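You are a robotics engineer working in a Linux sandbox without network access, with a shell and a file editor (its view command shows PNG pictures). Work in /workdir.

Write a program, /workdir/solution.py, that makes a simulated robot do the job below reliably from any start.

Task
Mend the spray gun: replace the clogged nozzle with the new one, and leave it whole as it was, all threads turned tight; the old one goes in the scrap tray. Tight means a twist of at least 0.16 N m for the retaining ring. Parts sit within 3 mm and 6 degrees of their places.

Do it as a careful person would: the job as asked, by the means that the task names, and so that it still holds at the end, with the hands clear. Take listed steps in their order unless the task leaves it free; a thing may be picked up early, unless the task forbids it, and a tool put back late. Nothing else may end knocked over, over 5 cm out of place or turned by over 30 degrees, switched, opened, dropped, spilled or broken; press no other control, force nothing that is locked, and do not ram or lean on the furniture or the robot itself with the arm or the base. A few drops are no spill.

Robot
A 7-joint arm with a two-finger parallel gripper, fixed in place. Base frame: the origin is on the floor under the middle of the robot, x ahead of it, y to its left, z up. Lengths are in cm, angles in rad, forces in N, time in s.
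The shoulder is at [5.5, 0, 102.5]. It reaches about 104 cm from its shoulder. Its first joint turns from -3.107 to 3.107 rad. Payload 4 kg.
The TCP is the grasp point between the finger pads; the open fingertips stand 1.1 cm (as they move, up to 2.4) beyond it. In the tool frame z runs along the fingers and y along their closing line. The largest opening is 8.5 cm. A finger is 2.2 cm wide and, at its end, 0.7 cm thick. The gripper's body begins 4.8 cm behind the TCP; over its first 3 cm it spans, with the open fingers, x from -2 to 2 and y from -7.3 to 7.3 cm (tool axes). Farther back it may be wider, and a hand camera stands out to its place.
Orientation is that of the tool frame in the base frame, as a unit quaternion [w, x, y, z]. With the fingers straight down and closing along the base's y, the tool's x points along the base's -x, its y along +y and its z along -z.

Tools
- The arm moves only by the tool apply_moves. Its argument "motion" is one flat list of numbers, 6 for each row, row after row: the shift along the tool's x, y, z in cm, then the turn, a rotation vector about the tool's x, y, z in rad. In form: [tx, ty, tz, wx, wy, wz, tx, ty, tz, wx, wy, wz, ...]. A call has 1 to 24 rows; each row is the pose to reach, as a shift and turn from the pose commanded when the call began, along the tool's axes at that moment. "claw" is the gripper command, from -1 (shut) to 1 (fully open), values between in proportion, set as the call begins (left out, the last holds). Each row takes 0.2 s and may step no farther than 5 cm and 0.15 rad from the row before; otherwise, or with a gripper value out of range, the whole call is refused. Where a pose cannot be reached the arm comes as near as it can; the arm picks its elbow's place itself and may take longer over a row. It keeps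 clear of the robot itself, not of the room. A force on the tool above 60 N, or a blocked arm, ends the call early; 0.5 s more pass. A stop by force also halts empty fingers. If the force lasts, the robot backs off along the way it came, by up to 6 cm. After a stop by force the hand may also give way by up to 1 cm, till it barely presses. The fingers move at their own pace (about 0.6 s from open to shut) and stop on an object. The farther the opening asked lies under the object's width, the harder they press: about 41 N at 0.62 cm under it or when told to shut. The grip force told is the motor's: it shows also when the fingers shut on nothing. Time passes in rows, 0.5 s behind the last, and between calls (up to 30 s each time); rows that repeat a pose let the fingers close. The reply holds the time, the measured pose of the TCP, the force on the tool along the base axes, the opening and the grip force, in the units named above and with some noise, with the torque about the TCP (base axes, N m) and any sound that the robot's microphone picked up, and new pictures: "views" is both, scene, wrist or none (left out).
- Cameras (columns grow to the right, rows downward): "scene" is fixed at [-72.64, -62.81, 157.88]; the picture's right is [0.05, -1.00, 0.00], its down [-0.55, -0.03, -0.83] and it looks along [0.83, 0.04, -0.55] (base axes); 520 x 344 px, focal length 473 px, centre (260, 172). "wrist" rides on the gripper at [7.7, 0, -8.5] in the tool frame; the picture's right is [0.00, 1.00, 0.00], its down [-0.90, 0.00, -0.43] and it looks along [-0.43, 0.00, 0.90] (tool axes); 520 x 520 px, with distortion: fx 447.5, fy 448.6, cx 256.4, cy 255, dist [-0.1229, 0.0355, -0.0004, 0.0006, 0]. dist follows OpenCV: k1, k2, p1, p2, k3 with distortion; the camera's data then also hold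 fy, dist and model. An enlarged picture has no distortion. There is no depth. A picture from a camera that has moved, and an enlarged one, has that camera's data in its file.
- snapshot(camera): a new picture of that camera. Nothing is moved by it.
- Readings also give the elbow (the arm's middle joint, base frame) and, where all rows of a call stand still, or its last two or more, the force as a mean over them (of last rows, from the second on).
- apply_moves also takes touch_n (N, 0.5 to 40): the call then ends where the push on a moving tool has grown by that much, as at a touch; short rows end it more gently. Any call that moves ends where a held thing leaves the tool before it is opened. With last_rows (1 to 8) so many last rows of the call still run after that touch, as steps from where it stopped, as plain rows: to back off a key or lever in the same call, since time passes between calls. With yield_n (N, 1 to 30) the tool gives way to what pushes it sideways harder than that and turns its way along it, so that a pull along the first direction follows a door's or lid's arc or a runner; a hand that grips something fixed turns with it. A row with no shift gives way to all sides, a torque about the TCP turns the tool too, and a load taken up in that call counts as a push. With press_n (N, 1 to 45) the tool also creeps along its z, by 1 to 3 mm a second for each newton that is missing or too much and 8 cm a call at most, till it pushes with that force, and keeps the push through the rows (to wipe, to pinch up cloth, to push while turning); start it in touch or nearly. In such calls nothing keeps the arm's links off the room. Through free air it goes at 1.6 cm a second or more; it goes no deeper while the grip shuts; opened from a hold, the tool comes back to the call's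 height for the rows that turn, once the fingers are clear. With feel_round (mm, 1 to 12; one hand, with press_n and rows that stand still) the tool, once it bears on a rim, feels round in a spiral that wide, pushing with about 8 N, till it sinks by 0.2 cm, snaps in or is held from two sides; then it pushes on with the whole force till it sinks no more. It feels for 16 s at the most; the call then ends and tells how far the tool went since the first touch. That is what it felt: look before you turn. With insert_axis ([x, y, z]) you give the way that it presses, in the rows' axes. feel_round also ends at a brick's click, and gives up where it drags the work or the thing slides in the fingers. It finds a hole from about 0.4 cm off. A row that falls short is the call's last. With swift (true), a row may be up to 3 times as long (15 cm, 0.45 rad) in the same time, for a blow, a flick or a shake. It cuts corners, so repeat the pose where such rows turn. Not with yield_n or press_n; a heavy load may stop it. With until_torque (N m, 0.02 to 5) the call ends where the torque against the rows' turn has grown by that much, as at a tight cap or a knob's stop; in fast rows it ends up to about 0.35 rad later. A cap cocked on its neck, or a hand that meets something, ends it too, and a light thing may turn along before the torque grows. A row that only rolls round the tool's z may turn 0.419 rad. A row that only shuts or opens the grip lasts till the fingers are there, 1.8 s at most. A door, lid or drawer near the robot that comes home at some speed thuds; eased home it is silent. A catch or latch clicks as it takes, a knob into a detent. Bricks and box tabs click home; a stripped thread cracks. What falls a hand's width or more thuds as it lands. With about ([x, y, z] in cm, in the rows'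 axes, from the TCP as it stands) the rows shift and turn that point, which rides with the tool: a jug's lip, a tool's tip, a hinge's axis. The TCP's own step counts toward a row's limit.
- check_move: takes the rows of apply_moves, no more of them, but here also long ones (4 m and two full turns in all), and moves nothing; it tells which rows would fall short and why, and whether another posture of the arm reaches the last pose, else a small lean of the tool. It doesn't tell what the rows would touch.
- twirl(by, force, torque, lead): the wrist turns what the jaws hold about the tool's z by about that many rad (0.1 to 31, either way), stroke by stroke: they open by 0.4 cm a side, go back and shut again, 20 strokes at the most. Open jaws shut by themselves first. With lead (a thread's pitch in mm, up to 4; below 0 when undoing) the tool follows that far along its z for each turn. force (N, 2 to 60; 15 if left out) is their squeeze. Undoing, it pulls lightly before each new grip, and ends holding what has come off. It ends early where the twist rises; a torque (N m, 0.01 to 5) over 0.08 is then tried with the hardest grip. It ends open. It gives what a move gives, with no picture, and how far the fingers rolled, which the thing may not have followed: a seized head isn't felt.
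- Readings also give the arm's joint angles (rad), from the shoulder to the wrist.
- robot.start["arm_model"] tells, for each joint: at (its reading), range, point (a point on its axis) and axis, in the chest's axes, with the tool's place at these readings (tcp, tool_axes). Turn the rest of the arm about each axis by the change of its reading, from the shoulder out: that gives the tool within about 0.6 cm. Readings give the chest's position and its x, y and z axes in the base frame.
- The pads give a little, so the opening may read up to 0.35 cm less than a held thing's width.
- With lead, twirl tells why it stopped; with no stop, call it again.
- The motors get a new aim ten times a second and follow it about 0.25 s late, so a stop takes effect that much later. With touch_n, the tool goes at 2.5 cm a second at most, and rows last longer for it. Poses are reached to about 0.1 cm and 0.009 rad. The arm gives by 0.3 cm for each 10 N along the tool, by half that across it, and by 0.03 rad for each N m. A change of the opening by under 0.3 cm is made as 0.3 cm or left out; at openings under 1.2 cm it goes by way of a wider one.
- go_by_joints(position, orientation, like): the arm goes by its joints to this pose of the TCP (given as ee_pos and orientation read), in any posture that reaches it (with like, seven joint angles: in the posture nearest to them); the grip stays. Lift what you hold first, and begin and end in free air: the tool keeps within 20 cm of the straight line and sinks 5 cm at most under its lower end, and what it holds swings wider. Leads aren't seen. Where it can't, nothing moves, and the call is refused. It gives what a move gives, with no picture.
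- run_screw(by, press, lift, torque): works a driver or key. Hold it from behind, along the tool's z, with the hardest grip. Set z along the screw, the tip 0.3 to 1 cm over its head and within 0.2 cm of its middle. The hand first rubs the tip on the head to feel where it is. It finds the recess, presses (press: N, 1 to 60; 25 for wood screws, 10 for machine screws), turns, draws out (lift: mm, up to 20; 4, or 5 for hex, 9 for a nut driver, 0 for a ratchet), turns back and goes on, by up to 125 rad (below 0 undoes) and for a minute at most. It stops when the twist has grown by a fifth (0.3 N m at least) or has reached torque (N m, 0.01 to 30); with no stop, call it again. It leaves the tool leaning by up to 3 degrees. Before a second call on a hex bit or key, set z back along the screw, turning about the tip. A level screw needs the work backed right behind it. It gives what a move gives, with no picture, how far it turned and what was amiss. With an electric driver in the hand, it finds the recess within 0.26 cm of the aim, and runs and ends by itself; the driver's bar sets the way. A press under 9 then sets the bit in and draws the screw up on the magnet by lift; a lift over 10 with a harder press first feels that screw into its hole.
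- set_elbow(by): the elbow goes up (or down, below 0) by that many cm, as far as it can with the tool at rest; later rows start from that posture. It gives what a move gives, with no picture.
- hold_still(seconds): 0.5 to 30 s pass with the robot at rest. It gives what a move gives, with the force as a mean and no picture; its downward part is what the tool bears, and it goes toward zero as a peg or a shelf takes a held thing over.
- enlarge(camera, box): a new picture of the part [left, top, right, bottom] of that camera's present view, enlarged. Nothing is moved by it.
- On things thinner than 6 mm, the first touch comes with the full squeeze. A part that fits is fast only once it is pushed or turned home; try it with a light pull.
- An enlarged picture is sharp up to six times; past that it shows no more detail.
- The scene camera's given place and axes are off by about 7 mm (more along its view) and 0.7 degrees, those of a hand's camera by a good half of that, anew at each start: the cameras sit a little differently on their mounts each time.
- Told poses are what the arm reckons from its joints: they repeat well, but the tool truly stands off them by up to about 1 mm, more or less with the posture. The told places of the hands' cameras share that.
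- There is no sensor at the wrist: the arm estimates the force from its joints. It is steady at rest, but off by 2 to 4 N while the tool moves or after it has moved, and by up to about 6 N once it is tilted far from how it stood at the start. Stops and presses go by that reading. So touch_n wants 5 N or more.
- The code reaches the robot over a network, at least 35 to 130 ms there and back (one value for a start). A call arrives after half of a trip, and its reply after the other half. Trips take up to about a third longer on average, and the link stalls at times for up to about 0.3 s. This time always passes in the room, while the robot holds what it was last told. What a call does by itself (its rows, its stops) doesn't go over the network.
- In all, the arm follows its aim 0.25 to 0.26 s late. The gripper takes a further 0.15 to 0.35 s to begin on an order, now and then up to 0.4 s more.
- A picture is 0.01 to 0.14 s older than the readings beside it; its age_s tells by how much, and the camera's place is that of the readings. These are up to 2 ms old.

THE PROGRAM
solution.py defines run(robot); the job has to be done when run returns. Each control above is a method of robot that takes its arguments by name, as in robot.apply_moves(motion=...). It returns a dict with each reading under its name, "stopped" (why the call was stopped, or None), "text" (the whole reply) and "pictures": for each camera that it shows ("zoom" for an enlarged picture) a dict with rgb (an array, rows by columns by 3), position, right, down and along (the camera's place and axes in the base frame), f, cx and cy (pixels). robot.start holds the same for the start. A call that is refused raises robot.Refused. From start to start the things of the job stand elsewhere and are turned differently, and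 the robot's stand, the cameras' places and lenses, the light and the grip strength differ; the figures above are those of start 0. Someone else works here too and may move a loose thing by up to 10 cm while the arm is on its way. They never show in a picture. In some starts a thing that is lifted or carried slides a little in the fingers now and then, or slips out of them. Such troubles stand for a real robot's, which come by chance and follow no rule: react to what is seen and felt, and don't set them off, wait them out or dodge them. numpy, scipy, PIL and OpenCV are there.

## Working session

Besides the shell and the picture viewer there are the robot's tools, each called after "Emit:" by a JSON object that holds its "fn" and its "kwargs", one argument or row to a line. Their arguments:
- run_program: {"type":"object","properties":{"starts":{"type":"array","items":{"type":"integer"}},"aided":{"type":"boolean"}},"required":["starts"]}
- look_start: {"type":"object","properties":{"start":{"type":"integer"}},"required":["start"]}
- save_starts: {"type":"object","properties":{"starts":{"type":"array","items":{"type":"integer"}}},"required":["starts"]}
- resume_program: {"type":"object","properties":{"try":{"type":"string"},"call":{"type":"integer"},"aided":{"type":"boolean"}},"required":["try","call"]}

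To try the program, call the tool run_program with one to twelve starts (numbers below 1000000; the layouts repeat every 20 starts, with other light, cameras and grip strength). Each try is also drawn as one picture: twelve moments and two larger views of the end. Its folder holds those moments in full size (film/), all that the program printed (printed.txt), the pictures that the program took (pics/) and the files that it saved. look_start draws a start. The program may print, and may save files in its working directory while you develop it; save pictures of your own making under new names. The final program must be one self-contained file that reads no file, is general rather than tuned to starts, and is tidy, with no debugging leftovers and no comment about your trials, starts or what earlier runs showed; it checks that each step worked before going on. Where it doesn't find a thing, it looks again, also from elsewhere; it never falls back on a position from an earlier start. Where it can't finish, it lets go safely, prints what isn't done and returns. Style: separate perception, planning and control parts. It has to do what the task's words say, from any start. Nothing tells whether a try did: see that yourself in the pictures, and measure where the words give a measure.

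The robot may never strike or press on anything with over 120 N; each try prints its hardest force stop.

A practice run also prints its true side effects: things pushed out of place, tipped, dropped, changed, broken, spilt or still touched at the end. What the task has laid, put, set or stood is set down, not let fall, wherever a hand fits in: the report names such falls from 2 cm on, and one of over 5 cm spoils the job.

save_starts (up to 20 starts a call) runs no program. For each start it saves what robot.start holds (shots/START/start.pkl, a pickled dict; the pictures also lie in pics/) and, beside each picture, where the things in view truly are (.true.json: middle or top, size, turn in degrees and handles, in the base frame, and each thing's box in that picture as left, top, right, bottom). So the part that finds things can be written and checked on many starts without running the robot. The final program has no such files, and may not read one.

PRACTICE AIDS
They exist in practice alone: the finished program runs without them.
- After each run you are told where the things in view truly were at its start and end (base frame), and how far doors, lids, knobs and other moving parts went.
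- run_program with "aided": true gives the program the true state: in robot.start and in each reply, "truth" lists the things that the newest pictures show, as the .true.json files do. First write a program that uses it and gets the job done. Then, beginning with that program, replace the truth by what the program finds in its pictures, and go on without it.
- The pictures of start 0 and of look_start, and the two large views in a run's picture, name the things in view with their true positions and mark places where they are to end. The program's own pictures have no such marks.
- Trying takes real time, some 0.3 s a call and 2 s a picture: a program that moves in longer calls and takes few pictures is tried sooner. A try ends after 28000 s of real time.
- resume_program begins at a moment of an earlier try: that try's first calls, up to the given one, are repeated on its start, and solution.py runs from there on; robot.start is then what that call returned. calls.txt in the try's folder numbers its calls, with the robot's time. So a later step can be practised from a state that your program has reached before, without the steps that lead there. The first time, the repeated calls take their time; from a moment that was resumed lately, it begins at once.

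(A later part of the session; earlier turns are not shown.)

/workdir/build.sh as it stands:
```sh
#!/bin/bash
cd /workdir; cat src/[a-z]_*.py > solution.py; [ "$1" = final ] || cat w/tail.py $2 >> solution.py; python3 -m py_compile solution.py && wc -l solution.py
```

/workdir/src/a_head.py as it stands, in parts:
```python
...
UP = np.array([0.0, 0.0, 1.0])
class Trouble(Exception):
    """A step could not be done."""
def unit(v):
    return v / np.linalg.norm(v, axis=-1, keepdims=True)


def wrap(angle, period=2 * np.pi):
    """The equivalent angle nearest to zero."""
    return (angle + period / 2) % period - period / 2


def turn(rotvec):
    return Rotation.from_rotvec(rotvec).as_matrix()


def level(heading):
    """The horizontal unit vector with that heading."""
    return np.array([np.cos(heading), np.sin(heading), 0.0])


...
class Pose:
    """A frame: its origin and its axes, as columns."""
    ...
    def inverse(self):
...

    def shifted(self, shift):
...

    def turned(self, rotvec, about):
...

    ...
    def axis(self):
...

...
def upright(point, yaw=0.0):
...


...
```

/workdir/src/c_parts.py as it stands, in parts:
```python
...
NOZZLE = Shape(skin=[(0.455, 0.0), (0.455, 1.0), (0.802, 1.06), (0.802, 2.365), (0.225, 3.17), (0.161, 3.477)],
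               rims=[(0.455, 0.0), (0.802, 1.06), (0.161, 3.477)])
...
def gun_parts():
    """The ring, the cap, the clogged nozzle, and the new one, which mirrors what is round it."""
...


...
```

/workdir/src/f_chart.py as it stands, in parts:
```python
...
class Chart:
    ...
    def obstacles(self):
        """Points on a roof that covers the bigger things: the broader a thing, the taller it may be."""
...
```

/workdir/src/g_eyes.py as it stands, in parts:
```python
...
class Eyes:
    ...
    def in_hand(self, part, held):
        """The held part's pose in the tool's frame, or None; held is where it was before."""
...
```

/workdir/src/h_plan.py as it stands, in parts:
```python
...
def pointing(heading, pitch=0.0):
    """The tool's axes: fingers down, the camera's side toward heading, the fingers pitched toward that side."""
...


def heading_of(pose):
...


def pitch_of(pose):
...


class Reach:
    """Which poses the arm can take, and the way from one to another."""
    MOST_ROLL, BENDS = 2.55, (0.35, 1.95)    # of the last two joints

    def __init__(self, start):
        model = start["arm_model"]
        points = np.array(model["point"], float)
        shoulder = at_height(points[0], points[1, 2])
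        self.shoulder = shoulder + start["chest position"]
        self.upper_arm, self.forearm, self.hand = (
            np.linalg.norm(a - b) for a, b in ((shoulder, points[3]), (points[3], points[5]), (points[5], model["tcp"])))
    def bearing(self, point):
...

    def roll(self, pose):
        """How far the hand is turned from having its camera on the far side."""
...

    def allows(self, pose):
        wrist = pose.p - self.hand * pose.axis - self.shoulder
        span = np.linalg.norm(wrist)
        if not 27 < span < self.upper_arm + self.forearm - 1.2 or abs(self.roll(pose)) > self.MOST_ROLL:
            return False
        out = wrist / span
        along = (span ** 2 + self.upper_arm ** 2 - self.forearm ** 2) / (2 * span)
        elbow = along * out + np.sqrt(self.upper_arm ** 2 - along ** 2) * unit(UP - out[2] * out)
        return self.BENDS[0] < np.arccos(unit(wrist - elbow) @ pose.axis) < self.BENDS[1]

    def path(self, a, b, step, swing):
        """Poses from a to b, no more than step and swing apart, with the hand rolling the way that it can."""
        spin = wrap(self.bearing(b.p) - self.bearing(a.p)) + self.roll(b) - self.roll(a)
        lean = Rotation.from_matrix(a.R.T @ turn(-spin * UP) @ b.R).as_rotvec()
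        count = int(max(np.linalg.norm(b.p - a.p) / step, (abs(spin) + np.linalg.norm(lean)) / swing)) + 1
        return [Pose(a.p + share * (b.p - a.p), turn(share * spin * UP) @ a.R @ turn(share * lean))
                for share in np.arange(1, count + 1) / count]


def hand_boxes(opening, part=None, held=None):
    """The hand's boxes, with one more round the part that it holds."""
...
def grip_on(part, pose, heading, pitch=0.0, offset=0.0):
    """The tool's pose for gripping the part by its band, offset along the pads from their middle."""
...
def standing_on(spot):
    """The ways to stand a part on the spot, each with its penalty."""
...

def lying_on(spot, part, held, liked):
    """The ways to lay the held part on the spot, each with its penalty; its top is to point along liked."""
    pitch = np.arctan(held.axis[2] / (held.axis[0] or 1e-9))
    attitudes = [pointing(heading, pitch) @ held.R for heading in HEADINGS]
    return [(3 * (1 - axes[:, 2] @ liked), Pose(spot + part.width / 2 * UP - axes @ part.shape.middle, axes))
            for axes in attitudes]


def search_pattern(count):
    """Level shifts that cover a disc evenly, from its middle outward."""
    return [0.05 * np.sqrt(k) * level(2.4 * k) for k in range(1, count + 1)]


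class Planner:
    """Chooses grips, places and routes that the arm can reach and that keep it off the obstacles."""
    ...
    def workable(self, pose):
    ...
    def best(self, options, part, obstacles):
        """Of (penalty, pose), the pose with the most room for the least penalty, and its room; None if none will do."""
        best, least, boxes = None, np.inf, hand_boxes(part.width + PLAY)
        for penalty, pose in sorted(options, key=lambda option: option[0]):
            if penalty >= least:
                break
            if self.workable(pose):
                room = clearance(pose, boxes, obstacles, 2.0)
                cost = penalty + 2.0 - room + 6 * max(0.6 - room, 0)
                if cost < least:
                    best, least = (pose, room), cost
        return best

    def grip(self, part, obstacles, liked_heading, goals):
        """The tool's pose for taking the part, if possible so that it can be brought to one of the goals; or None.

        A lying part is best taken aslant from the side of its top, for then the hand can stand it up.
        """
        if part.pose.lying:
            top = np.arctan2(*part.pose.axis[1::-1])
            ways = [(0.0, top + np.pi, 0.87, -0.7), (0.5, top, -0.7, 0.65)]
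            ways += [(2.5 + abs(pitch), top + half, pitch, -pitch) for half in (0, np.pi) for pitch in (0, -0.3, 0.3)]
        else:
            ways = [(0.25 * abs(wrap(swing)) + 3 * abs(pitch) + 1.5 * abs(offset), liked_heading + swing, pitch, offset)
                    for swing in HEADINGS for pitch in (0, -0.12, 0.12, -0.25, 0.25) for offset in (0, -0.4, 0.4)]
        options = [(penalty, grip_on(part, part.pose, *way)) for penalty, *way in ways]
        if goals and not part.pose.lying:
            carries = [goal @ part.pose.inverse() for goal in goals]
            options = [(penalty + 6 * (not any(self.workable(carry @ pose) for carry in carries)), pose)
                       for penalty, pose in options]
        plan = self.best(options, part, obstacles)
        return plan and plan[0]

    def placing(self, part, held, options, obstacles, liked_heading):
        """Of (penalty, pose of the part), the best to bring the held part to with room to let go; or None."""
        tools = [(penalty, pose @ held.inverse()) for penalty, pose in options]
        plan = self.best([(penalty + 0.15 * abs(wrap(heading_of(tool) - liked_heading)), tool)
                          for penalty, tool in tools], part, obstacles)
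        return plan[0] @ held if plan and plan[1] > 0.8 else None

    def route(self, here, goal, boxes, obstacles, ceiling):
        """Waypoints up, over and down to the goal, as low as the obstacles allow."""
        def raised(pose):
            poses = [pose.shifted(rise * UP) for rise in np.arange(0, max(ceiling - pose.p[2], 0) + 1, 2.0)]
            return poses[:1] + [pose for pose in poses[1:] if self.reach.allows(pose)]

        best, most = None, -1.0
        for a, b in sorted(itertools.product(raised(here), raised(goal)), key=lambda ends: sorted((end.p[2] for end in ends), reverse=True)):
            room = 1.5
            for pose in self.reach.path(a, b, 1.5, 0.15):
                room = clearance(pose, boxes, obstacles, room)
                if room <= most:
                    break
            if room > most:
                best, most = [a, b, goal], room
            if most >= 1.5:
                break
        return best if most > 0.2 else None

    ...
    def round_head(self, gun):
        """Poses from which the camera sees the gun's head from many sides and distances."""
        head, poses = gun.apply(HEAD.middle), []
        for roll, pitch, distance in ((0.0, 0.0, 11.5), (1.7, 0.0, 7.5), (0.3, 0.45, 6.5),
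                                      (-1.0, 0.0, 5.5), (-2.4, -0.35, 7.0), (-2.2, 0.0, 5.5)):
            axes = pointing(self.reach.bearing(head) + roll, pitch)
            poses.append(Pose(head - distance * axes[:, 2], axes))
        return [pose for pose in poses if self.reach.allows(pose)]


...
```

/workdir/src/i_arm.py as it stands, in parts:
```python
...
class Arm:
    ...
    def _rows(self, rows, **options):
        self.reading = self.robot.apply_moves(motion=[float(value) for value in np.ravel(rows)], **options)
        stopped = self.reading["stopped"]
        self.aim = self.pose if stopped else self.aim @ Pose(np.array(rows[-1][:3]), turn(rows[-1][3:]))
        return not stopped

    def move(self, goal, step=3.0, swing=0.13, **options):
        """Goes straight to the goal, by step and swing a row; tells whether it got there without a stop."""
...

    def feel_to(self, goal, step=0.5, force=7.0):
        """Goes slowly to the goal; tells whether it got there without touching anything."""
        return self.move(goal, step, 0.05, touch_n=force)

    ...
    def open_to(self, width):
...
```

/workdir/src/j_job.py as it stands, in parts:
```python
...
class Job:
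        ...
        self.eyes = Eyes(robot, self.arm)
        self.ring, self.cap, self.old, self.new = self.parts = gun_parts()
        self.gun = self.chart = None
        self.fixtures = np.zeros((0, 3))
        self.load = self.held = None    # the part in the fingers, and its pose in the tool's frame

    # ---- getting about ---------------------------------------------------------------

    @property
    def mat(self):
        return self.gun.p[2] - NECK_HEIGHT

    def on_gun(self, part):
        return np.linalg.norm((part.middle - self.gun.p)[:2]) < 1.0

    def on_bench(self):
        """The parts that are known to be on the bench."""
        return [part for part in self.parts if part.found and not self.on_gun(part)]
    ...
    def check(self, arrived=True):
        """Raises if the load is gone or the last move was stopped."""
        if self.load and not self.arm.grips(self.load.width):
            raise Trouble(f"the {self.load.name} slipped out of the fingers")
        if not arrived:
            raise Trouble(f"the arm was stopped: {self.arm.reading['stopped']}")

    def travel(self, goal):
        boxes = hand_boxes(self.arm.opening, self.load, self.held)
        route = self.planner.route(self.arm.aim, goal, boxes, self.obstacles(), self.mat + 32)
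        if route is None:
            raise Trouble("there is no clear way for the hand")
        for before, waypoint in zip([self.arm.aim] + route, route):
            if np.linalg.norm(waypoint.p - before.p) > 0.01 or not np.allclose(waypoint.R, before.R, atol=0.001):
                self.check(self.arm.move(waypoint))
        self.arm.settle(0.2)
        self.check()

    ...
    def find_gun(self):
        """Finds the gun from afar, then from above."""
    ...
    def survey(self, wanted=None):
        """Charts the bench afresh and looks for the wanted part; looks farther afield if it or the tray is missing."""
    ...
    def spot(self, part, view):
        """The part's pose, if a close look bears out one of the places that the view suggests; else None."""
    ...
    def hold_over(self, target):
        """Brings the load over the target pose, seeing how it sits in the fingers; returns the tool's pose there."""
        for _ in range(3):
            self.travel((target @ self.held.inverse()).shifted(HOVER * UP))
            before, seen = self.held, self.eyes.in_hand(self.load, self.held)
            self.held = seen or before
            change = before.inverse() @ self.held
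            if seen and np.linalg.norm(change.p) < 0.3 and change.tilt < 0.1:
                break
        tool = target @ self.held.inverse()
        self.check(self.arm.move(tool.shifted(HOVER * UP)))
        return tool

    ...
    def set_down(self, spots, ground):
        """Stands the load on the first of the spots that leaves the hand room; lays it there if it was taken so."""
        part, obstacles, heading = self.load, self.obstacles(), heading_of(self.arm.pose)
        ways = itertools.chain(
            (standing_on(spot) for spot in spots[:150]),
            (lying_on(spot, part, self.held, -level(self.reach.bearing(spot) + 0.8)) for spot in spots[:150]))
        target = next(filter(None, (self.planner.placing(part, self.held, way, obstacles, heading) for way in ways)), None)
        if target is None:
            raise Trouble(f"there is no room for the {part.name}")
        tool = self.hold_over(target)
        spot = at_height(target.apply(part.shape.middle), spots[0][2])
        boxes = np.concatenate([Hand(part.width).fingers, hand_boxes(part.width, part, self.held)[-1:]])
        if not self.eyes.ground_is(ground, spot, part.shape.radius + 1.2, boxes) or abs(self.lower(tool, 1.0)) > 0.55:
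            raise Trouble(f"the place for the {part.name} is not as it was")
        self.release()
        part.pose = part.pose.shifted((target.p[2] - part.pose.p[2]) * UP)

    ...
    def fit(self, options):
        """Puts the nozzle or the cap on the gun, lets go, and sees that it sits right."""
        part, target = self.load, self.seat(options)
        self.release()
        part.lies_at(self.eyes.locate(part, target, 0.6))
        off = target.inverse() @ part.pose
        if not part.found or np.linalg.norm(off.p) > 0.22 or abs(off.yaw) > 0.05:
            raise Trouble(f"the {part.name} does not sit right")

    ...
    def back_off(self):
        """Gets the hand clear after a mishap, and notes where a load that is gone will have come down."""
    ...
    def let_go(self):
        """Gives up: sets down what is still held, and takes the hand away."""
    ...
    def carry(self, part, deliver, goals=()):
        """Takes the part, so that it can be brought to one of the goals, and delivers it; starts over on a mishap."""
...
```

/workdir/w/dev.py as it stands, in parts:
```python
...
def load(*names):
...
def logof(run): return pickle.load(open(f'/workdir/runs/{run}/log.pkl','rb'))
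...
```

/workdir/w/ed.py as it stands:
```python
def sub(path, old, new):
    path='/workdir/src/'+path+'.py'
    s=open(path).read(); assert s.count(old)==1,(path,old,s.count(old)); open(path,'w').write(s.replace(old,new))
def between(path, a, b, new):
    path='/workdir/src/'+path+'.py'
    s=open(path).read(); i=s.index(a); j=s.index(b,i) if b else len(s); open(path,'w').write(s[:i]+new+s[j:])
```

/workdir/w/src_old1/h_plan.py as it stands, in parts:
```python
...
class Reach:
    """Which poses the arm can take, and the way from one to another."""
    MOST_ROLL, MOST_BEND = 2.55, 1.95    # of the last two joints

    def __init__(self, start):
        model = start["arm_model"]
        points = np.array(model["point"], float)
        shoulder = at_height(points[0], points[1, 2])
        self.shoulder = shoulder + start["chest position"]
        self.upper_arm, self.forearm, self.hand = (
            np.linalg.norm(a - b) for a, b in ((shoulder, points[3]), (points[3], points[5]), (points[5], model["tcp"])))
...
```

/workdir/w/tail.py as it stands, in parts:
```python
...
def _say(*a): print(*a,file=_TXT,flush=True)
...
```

```bash
cd /workdir/w && python3 - <<'E'
from ed import *
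between('h_plan','    def allows(','    def path(','''    def elbow(self, pose):
        """Where the elbow is at its highest with the tool at that pose; None if the pose is too near or too far."""
        wrist = pose.p - self.hand * pose.axis - self.shoulder
        span, out = np.linalg.norm(wrist), unit(wrist)
        if not 27 < span < self.upper_arm + self.forearm - 1.2:
            return None
        along = (span ** 2 + self.upper_arm ** 2 - self.forearm ** 2) / (2 * span)
        return self.shoulder + along * out + np.sqrt(self.upper_arm ** 2 - along ** 2) * unit(UP - out[2] * out)

    def allows(self, pose):
        """Whether the arm takes the pose with its wrist bent downward and its last two joints clear of their ends."""
        elbow = self.elbow(pose)
        if elbow is None or abs(self.roll(pose)) > self.MOST_ROLL:
            return False
        forearm = unit(pose.p - self.hand * pose.axis - elbow)
        under = unit(forearm[2] * forearm - UP)
        return pose.axis @ under > 0.42 and pose.axis @ forearm > np.cos(self.MOST_BEND)

''')
sub('h_plan','MOST_ROLL, BENDS = 2.55, (0.35, 1.95)','MOST_ROLL, MOST_BEND = 2.55, 1.95')
between('h_plan','def lying_on(','def search_pattern(','''def lying_on(spot, part, held):
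    """The poses in which the held part can be laid on the spot."""
    pitch = np.arctan(held.axis[2] / (held.axis[0] or 1e-9))
    attitudes = [pointing(heading, pitch) @ held.R for heading in HEADINGS]
    return [Pose(spot + part.width / 2 * UP - axes @ part.shape.middle, axes) for axes in attitudes]


def slanted_grips(part, pose):
    """Grips on a lying part from the side of its top, after which the hand can stand it up; each with its penalty."""
    top = np.arctan2(*pose.axis[1::-1])
    return [(0.0, grip_on(part, pose, top + np.pi, 0.87, -0.7)), (0.5, grip_on(part, pose, top, -0.7, 0.65))]


''')
between('h_plan','    def grip(self','    def route(','''    def grip(self, part, obstacles, liked_heading, goals):
        """The tool's pose for taking the part, if possible so that it can be brought to one of the goals; or None."""
        if part.pose.lying:
            top = np.arctan2(*part.pose.axis[1::-1])
            options = slanted_grips(part, part.pose) + [
                (2.5 + abs(pitch), grip_on(part, part.pose, heading, pitch, -pitch))
                for heading in (top, top + np.pi) for pitch in (0, -0.3, 0.3)]
        else:
            options = [(0.25 * abs(wrap(swing)) + 3 * abs(pitch) + 1.5 * abs(offset),
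                        grip_on(part, part.pose, liked_heading + swing, pitch, offset))
                       for swing in HEADINGS for pitch in (0, -0.12, 0.12, -0.25, 0.25) for offset in (0, -0.4, 0.4)]
            carries = [goal @ part.pose.inverse() for goal in goals or [part.pose]]
            options = [(penalty + 6 * (not any(self.workable(carry @ pose) for carry in carries)), pose)
                       for penalty, pose in options]
        return self.best(options, part, obstacles)[0]

    def placing(self, part, held, options, obstacles, liked_heading):
        """Of (penalty, pose of the part), the best to bring the held part to with room to let go; or None."""
        tools = [(penalty, pose @ held.inverse()) for penalty, pose in options]
        tool, room = self.best([(penalty + 0.15 * abs(wrap(heading_of(tool) - liked_heading)), tool)
                                for penalty, tool in tools], part, obstacles)
        return tool @ held if room > 0.8 else None

    def setting_down(self, part, held, spots, obstacles, liked_heading):
        """The held part's pose on the first of the spots that will do, or None.

        It is stood if the grip allows that; else it is laid so that a slanted grip can take it next.
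        """
        stood = (standing_on(spot) for spot in spots)
        laid = ([(0.0, pose) for pose in lying_on(spot, part, held)
                 if self.best(slanted_grips(part, pose), part, obstacles)[1] > 1.5] for spot in spots)
        return next(filter(None, (self.placing(part, held, options, obstacles, liked_heading)
                                  for options in itertools.chain(stood, laid))), None)

''')
sub('h_plan','''the pose with the most room for the least penalty, and its room; None if none will do."""
        best, least, boxes = None, np.inf,''','''the workable pose with the most room for the least penalty, or None; and its room."""
        best, least, boxes = (None, 0.0), np.inf,''')
between('j_job','''        """Stands the load on the first of the spots''','''        if target is None:
            raise Trouble(f"there is no room''','''        """Puts the load on one of the spots, after seeing that the ground there is still of that kind."""
        part = self.load
        target = self.planner.setting_down(part, self.held, spots[:150], self.obstacles(), heading_of(self.arm.pose))
''')
sub('i_arm','''    def feel_to(''','''    def raise_elbow(self):
        """Brings the elbow back up if it has sunk to the side."""
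        highest = self.reach.elbow(self.pose)
        if highest is not None and highest[2] - self.reading["elbow"][2] > 6.0:
            self.reading = self.robot.set_elbow(by=float(highest[2] - self.reading["elbow"][2]))
            self.aim = self.pose

    def feel_to(''')
sub('j_job','''        boxes = hand_boxes(self.arm.opening, self.load, self.held)
        route''','''        self.arm.raise_elbow()
        boxes = hand_boxes(self.arm.opening, self.load, self.held)
        route''')
E
python3 - <<'E'
from dev import *
globals().update(load('a_head','b_shape','c_parts','d_view','e_spot','f_chart','g_eyes','h_plan'))
start=logof('018_start3')[0][2]; reach=Reach(start); pl=Planner(reach); part=gun_parts()[3]
for c in ([24.4,-33.5,74.8],[23.7,-55.9,74.8],[35,-60,74.8]):
  c=np.array(c); 
  for k in (0,1):
    row=''
    for d in range(0,360,15):
        top=reach.bearing(c)+np.radians(d)
        pose=upright(c-NOZZLE.middle).turned(np.pi/2*level(top+np.pi/2),c)
        g=slanted_grips(part,pose)[k][1]; row+='#' if pl.workable(g) else '.'
    print(c,k,row)
for f in sorted(glob.glob('../runs/01[45]_*')):
    D=[];Q=[];bad=0
    for nm,kw,rep in logof(f.split('/')[-1]):
        if 'elbow' in rep:
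            w,x,y,z=rep['orientation']; p=Pose(np.array(rep['ee_pos']),Rotation.from_quat([x,y,z,w]).as_matrix()); e=reach.elbow(p)
            if e is not None: D.append((e[2]-rep['elbow'][2],rep['elbow'][2]))
            Q.append(rep['joint angles']); bad+=not reach.allows(p)
    D=np.array(D);Q=np.array(Q); print(f[8:],'sunk',D[:,0].max().round(1),'low',D[:,1].min(),'q5',abs(Q[:,4]).max(),'q6',Q[:,5].min(),Q[:,5].max(),'q7',Q[:,6].min(),Q[:,6].max(),bad)
E
```

```text
[ 24.4 -33.5  74.8] 0 ...####...........####..
[ 24.4 -33.5  74.8] 1 #######...........######
[ 23.7 -55.9  74.8] 0 .....###.........###....
[ 23.7 -55.9  74.8] 1 ....####.........####...
[ 35.  -60.   74.8] 0 ......##.........##.....
[ 35.  -60.   74.8] 1 ......###.......###.....
014_start10 sunk 12.1 low 115.7 q5 1.141 q6 0.501 1.635 q7 -2.339 1.506 0
014_start11 sunk 19.5 low 117.01 q5 1.47 q6 0.257 1.599 q7 -2.854 1.365 8
014_start12 sunk 17.8 low 114.71 q5 1.304 q6 0.354 1.6 q7 -2.292 1.426 3
014_start13 sunk 15.5 low 115.88 q5 1.244 q6 0.466 1.676 q7 -2.314 1.578 0
014_start14 sunk 25.6 low 109.42 q5 1.442 q6 0.321 1.642 q7 -2.299 1.468 6
014_start15 sunk 28.5 low 110.4 q5 1.422 q6 0.218 1.731 q7 -2.889 1.555 12
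014_start16 sunk 27.6 low 110.81 q5 1.705 q6 0.243 1.733 q7 -2.92 1.609 13
014_start4 sunk 22.2 low 112.31 q5 1.401 q6 0.356 1.669 q7 -2.569 1.518 3
014_start5 sunk 13.9 low 115.9 q5 1.204 q6 0.353 1.62 q7 -2.292 1.372 1
014_start6 sunk 15.3 low 116.9 q5 1.236 q6 0.377 1.621 q7 -2.161 1.375 1
014_start8 sunk 16.1 low 116.9 q5 1.244 q6 0.347 1.613 q7 -2.798 1.325 1
014_start9 sunk 17.3 low 115.4 q5 1.295 q6 0.323 1.616 q7 -2.506 1.361 1
015_start0 sunk 9.2 low 111.69 q5 1.042 q6 0.534 1.662 q7 -2.379 1.492 4
015_start19 sunk 17.7 low 111.61 q5 1.309 q6 0.37 1.646 q7 -2.442 1.466 1
015_start3 sunk 20.8 low 116.21 q5 1.326 q6 0.628 1.623 q7 -2.679 1.285 0
015_start6 sunk 14.6 low 116.89 q5 1.22 q6 0.375 1.62 q7 -2.51 1.377 1
```

```bash
cd /workdir/w && python3 - <<'E'
from dev import *
globals().update(load('a_head','b_shape','c_parts','d_view','e_spot','f_chart','g_eyes','h_plan'))
start=logof('018_start3')[0][2]; reach=Reach(start)
for f in ('014_start16','015_start3'):
    n=-1; last=None
    for nm,kw,rep in logof(f):
        if nm=='fit': continue
        n+=1
        if 'elbow' in rep and n:
            w,x,y,z=rep['orientation']; p=Pose(np.array(rep['ee_pos']),Rotation.from_quat([x,y,z,w]).as_matrix()); e=reach.elbow(p); q=rep['joint angles']
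            fo=unit(p.p-reach.hand*p.axis-e); u=p.axis@unit(fo[2]*fo-UP)
            s=e[2]-rep['elbow'][2]
            if (n<34 or (s>10 and n%3==0) or u<0.42) and n<150 and (last is None or np.abs(np.array(q)-last).max()>0.1): print(n,kw['tag'][-22:],f'pitch {pitch_of(p):.2f} roll {reach.roll(p):.1f} u {u:.2f} sunk {s:.0f}',np.round(q,1)[[2,4,5,6]])
            last=np.array(q)
E
```

```text
3 find_gun pitch 0.00 roll -2.1 u 1.00 sunk 0 [ 0.  -0.   1.6 -2.1]
4 find_gun/travel pitch 0.40 roll 0.2 u 0.67 sunk -0 [ 0.1 -0.1  0.8  0.4]
5 find_gun/travel pitch 0.44 roll 0.4 u 0.63 sunk 0 [ 0.2 -0.4  0.7  0.8]
8 find_gun/travel pitch -0.00 roll 0.0 u 0.87 sunk 0 [ 0.2 -0.1  1.1  0.1]
10 find_gun/travel pitch 0.00 roll 1.7 u 0.81 sunk 0 [-0.2  0.1  0.9  1.6]
12 find_gun/travel pitch 0.45 roll 0.3 u 0.19 sunk 0 [-0.2 -0.7  0.2  1.1]
14 find_gun/travel pitch 0.00 roll -1.0 u 0.77 sunk 2 [ 0.8 -0.5  1.  -0.5]
16 find_gun/travel pitch -0.35 roll -2.4 u 0.51 sunk 3 [ 1.  -1.   0.9 -1.3]
18 find_gun/travel pitch 0.00 roll -2.2 u 0.78 sunk 5 [ 1.1 -0.7  1.1 -1.5]
21 survey/travel pitch 0.37 roll -0.3 u 0.64 sunk -0 [ 0.9  0.2  0.7 -0.6]
22 survey/travel pitch 0.45 roll 0.1 u 0.60 sunk 1 [ 0.9  0.3  0.7 -0.2]
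25 survey/travel pitch 0.45 roll 0.4 u 0.63 sunk 2 [1.4 0.3 0.7 0.2]
27 survey/travel pitch 0.45 roll 0.7 u 0.70 sunk 6 [1.7 0.5 0.9 0.3]
30 ry/unscrew_ring/travel pitch 0.00 roll -1.6 u 0.81 sunk 1 [ 2.6  0.3  1.  -1.8]
33 unscrew_ring/grip_ring pitch 0.00 roll -1.6 u 0.68 sunk 1 [ 2.6  0.4  0.8 -1.9]
57 unscrew_ring/grip_ring pitch 0.00 roll -1.6 u 0.69 sunk 10 [ 1.9  1.   1.1 -2.4]
63 unscrew_ring/grip_ring pitch 0.00 roll -1.6 u 0.69 sunk 11 [ 1.9  1.   1.2 -2.4]
69 unscrew_ring/grip_ring pitch 0.00 roll -1.6 u 0.69 sunk 11 [ 1.9  1.   1.2 -2.5]
75 unscrew_ring/grip_ring pitch -0.00 roll -1.6 u 0.70 sunk 12 [ 1.8  1.   1.2 -2.5]
81 unscrew_ring/grip_ring pitch 0.00 roll -1.6 u 0.70 sunk 13 [ 1.8  1.1  1.2 -2.5]
87 unscrew_ring/grip_ring pitch 0.00 roll -1.6 u 0.70 sunk 13 [ 1.8  1.1  1.3 -2.5]
93 _down/hold_over/travel pitch -0.00 roll -0.4 u 0.69 sunk 13 [ 1.6  1.   1.2 -1.4]
97 ry/park/set_down/lower pitch -0.01 roll -0.4 u 0.36 sunk 14 [ 1.9  1.3  1.1 -1.7]
102 carry/pick/travel pitch -0.00 roll -0.4 u 0.70 sunk 13 [ 1.6  0.9  1.2 -1.4]
113 ry/park/set_down/lower pitch 0.00 roll -2.0 u 0.42 sunk 4 [ 2.3  1.   0.7 -2.9]
3  pitch 0.00 roll -1.9 u 0.97 sunk 0 [ 0.  -0.   1.3 -1.9]
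4 overlook/travel pitch 0.40 roll 0.1 u 0.62 sunk -0 [-0.3 -0.   0.7  0.1]
5 overlook/travel pitch 0.44 roll 0.2 u 0.58 sunk 0 [-0.5 -0.2  0.6  0.5]
8 measure_gun/travel pitch 0.00 roll -0.0 u 0.90 sunk 1 [-0.4  0.2  1.1 -0.2]
10 measure_gun/travel pitch 0.00 roll 1.7 u 0.84 sunk 3 [-0.7  0.5  1.1  1.3]
12 measure_gun/travel pitch -0.00 roll -0.9 u 0.81 sunk -0 [-0.1  0.   0.9 -0.9]
13 measure_gun/travel pitch -0.00 roll -1.0 u 0.81 sunk 0 [-0.   0.   0.9 -1. ]
15 measure_gun/travel pitch -0.35 roll -2.4 u 0.53 sunk -0 [ 0.1 -0.6  0.7 -1.7]
17 measure_gun/travel pitch 0.00 roll -2.2 u 0.81 sunk 0 [ 0.3 -0.2  1.  -2. ]
20 overlook/travel pitch 0.39 roll -0.3 u 0.64 sunk 0 [-0.1  0.3  0.7 -0.6]
21 overlook/travel pitch 0.45 roll -0.1 u 0.60 sunk 0 [-0.1  0.1  0.6 -0.1]
24 overlook/travel pitch 0.45 roll 0.3 u 0.61 sunk 0 [ 0.1 -0.3  0.7  0.6]
26 overlook/travel pitch 0.45 roll 0.5 u 0.68 sunk 0 [ 0.1 -0.4  0.8  1. ]
29 take/pick/travel pitch -0.00 roll -1.3 u 0.83 sunk 1 [ 0.5 -0.3  1.  -1.1]
32 _ring/grip_ring/travel pitch -0.00 roll -1.6 u 0.83 sunk 1 [ 0.5 -0.3  1.  -1.3]
42 unscrew_ring/turn_ring pitch -0.00 roll 1.6 u 0.73 sunk 15 [-1.4  1.1  1.4  0.7]
48 unscrew_ring/turn_ring pitch 0.00 roll 1.6 u 0.73 sunk 19 [-1.5  1.2  1.5  0.6]
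54 unscrew_ring/turn_ring pitch 0.00 roll 1.6 u 0.73 sunk 20 [-1.5  1.2  1.5  0.6]
60 unscrew_ring/turn_ring pitch 0.00 roll 1.6 u 0.73 sunk 20 [-1.5  1.2  1.5  0.6]
66 unscrew_ring/turn_ring pitch 0.00 roll 1.6 u 0.73 sunk 21 [-1.6  1.3  1.5  0.6]
```

```bash
cd /workdir/w && python3 - <<'E'
from ed import *
sub('h_plan','''        under = unit(forearm[2] * forearm - UP)
        return pose.axis @ under > 0.42 and pose.axis @ forearm > np.cos(self.MOST_BEND)
''','''        under = unit(forearm[2] * forearm - UP)
        ahead, down, aside = np.array([forearm, under, np.cross(forearm, under)]) @ pose.axis
        return ahead > np.cos(self.MOST_BEND) and down > 0.22 and abs(aside) < 1.8 * down
''')
sub('h_plan','(1.7, 0.0, 7.5), (0.3, 0.45, 6.5),','(1.7, 0.0, 7.5), (1.2, 0.4, 6.5),')
sub('i_arm','''        stopped = self.reading["stopped"]
        self.aim = self.pose if stopped else self.aim @ Pose(np.array(rows[-1][:3]), turn(rows[-1][3:]))
        return not stopped
''','''        aim = self.aim @ Pose(np.array(rows[-1][:3]), turn(rows[-1][3:]))
        arrived = not self.reading["stopped"] and aim.near(self.pose, 1.0, 0.08)
        self.aim = aim if arrived else self.pose
        return arrived
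''')
sub('a_head','''    @property
    def axis(self):''','''    def near(self, other, distance, angle):
        between = self.inverse() @ other
        return np.linalg.norm(between.p) < distance and Rotation.from_matrix(between.R).magnitude() < angle

    @property
    def axis(self):''')
sub('j_job','''            if np.linalg.norm(waypoint.p - before.p) > 0.01 or not np.allclose(waypoint.R, before.R, atol=0.001):
''','''            if not waypoint.near(before, 0.01, 0.001):
''')
sub('j_job','''{self.arm.reading['stopped']}")''','''{self.arm.reading['stopped'] or 'it fell short'}")''')
sub('j_job','''            change = before.inverse() @ self.held
            if seen and np.linalg.norm(change.p) < 0.3 and change.tilt < 0.1:
''','''            if seen and seen.near(before, 0.3, 0.1):
''')
sub('j_job','''        off = target.inverse() @ part.pose
        if not part.found or np.linalg.norm(off.p) > 0.22 or abs(off.yaw) > 0.05:
''','''        if not part.found or not part.pose.near(target, 0.22, 0.05):
''')
E
cd .. && cat > w/x_topple.py <<'E'
def _scenario(robot):
    job=Job(robot); job.find_gun(); job.survey(job.new)
    rng=np.random.default_rng(int(abs(job.gun.p[0])*100)+1)
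    job.carry(job.new,lambda:None)
    for k in range(4):
        arm=job.arm
        h=job.reach.bearing(arm.pose.p)+rng.uniform(-2,2)
        pose=Pose(arm.aim.p,pointing(h,rng.choice([-0.3,0.3])))
        try:
            if job.reach.allows(pose): job.travel(pose)
            arm.move(arm.aim.shifted(-1.2*UP)); arm.open_to(3.0); arm.open_to(0.9)
        except Trouble as e: print('real',e)
        _say('#### DROPPED',k); t=arm.reading['time']
        try:
            job.back_off(); job.survey()
            job.carry(job.new,lambda:job.measure_only())
            print(k,'ok',round(arm.reading['time']-t),np.round(job.held.axis,2))
        except Trouble as e:
            print(k,'failed',e); break
    job.let_go()
def _m(self): self.held=self.eyes.in_hand(self.load,self.held) or self.held
Job.measure_only=_m
_run=_scenario
Job.TRIES=3
E
./build.sh dev w/x_topple.py
```

```text
1585 solution.py
```

Emit:
{"fn": "run_program", "kwargs": {
  "starts": [3,0,6],
  "aided": true
}}

```text
start 3: the program ran to its end; ended at 394 s after 216 calls; force stops 0; side effects: none; picture: runs/020_start3/film.png
truly, at the start (base frame, cm): new nozzle middle [26.1, -33.0, 75.7], turned 165.0 degrees; air cap middle [30.4, -40.3, 84.4], turned -135.0 degrees; retaining ring middle [30.4, -40.3, 82.5], turned -135.0 degrees; scrap tray top [17.7, -53.0, 74.4], turned -135.0 degrees; scrap tray middle [17.7, -53.0, 75.5], turned -135.0 degrees; leaflet middle [39.3, -61.9, 87.3], turned -129.0 degrees
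truly, at the end (base frame, cm): new nozzle middle [21.2, -36.2, 75.7], turned -76.0 degrees; air cap middle [30.4, -40.3, 84.4], turned -135.0 degrees; retaining ring middle [30.4, -40.3, 82.5], turned -135.0 degrees; scrap tray top [17.7, -53.0, 74.4], turned -135.0 degrees; scrap tray middle [17.7, -53.0, 75.5], turned -135.0 degrees; leaflet middle [39.3, -61.9, 87.3], turned -129.0 degrees
0 ok 33 [ 0.24 -0.03 -0.97]
1 ok 31 [ 0.25 -0.   -0.97]
2 ok 84 [-0.01  0.01 -1.  ]
Mishap: the arm was stopped: it fell short.
3 ok 129 [-0.13  0.01 -0.99]

start 0: the program ran to its end; ended at 610 s after 340 calls; force stops 0; side effects: none; picture: runs/020_start0/film.png
truly, at the start (base frame, cm): new nozzle middle [39.1, -49.7, 75.7], turned 118.0 degrees; air cap middle [30.4, -61.5, 84.4], turned -135.0 degrees; retaining ring middle [30.4, -61.5, 82.5], turned -135.0 degrees; scrap tray top [17.7, -74.2, 74.4], turned -135.0 degrees
truly, at the end (base frame, cm): new nozzle middle [24.5, -55.1, 74.8], turned 109.0 degrees; air cap middle [30.4, -61.6, 84.4], turned -137.0 degrees; retaining ring middle [30.4, -61.5, 82.5], turned -135.0 degrees; scrap tray top [17.7, -74.2, 74.4], turned -135.0 degrees; scrap tray middle [17.7, -74.2, 75.5], turned -135.0 degrees; leaflet middle [37.4, -80.5, 87.3], turned -135.0 degrees; masking cap middle [50.8, -31.2, 76.6], turned -135.0 degrees; medium masking plug middle [57.9, -36.8, 76.1], turned -135.0 degrees; large masking plug middle [63.3, -38.5, 76.1], turned -135.0 degrees; medium masking plug middle [61.6, -33.2, 76.1], turned -135.0 degrees
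Mishap: the new nozzle slipped out of the fingers.
0 ok 164 [ 0.12 -0.01 -0.99]
1 ok 118 [-0.14  0.02 -0.99]
2 ok 126 [-0.15  0.01 -0.99]
Mishap: the fingers missed the new nozzle.
Mishap: the fingers missed the new nozzle.
Mishap: the fingers missed the new nozzle.
3 failed the new nozzle could not be brought to its place

start 6: the program ran to its end; ended at 370 s after 208 calls; force stops 0; side effects: none; picture: runs/020_start6/film.png
truly, at the start (base frame, cm): new nozzle middle [18.4, -51.1, 75.7], turned 53.0 degrees; air cap middle [33.9, -50.9, 84.4], turned -135.0 degrees; retaining ring middle [33.9, -50.9, 82.5], turned -135.0 degrees; scrap tray top [21.2, -63.6, 74.4], turned -135.0 degrees; leaflet middle [49.4, -61.3, 87.3], turned -139.0 degrees; masking cap middle [54.4, -20.6, 76.6], turned -135.0 degrees; scrap tray middle [21.2, -63.6, 75.5], turned -135.0 degrees; masking cap middle [59.4, -20.5, 76.6], turned -135.0 degrees; medium masking plug middle [61.4, -26.2, 76.1], turned -135.0 degrees
truly, at the end (base frame, cm): new nozzle middle [40.1, -41.6, 75.7], turned 107.0 degrees; air cap middle [33.9, -50.9, 84.4], turned -135.0 degrees; retaining ring middle [33.9, -50.9, 82.5], turned -135.0 degrees; scrap tray top [21.2, -63.6, 74.4], turned -135.0 degrees; leaflet middle [49.4, -61.3, 87.3], turned -139.0 degrees; masking cap middle [54.4, -20.6, 76.6], turned -135.0 degrees; medium masking plug middle [61.4, -26.2, 76.1], turned -135.0 degrees; masking cap middle [59.4, -20.5, 76.6], turned -135.0 degrees; scrap tray middle [21.2, -63.6, 75.5], turned -135.0 degrees; large masking plug middle [66.8, -27.9, 76.1], turned -135.0 degrees; medium masking plug middle [65.1, -22.6, 76.1], turned -135.0 degrees
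0 ok 102 [-0.23 -0.   -0.97]
1 ok 33 [-0.15 -0.01 -0.99]
2 ok 32 [ 0.01  0.   -1.  ]
3 ok 68 [ 0.01 -0.   -1.  ]
```

```bash
cd /workdir; ls; ls src w; wc -l src/*.py; cat build.sh
```

```text
__pycache__
build.sh
pics
runs
shots
solution.py
src
start0
w
src:
a_head.py
b_shape.py
c_parts.py
d_view.py
e_spot.py
f_chart.py
g_eyes.py
h_plan.py
i_arm.py
j_job.py

w:
base.py
brief.py
cal.pkl
cal2.pkl
cal3.pkl
dev.py
dims.py
ed.py
ev.sh
fits.py
log.py
ly.py
m.png
m1.png
mont.py
scenes0.png
scenes1.png
src_old1
t1.py
t10.py
t11.py
t2.py
t3.py
t4.py
t5.py
t6.py
t7.py
t8.py
t9.py
tail.py
tr.py
x_topple.py
   93 src/a_head.py
   91 src/b_shape.py
   95 src/c_parts.py
  187 src/d_view.py
   31 src/e_spot.py
   93 src/f_chart.py
  154 src/g_eyes.py
  242 src/h_plan.py
   85 src/i_arm.py
  430 src/j_job.py
 1501 total
#!/bin/bash
cd /workdir; cat src/[a-z]_*.py > solution.py; [ "$1" = final ] || cat w/tail.py $2 >> solution.py; python3 -m py_compile solution.py && wc -l solution.py
```

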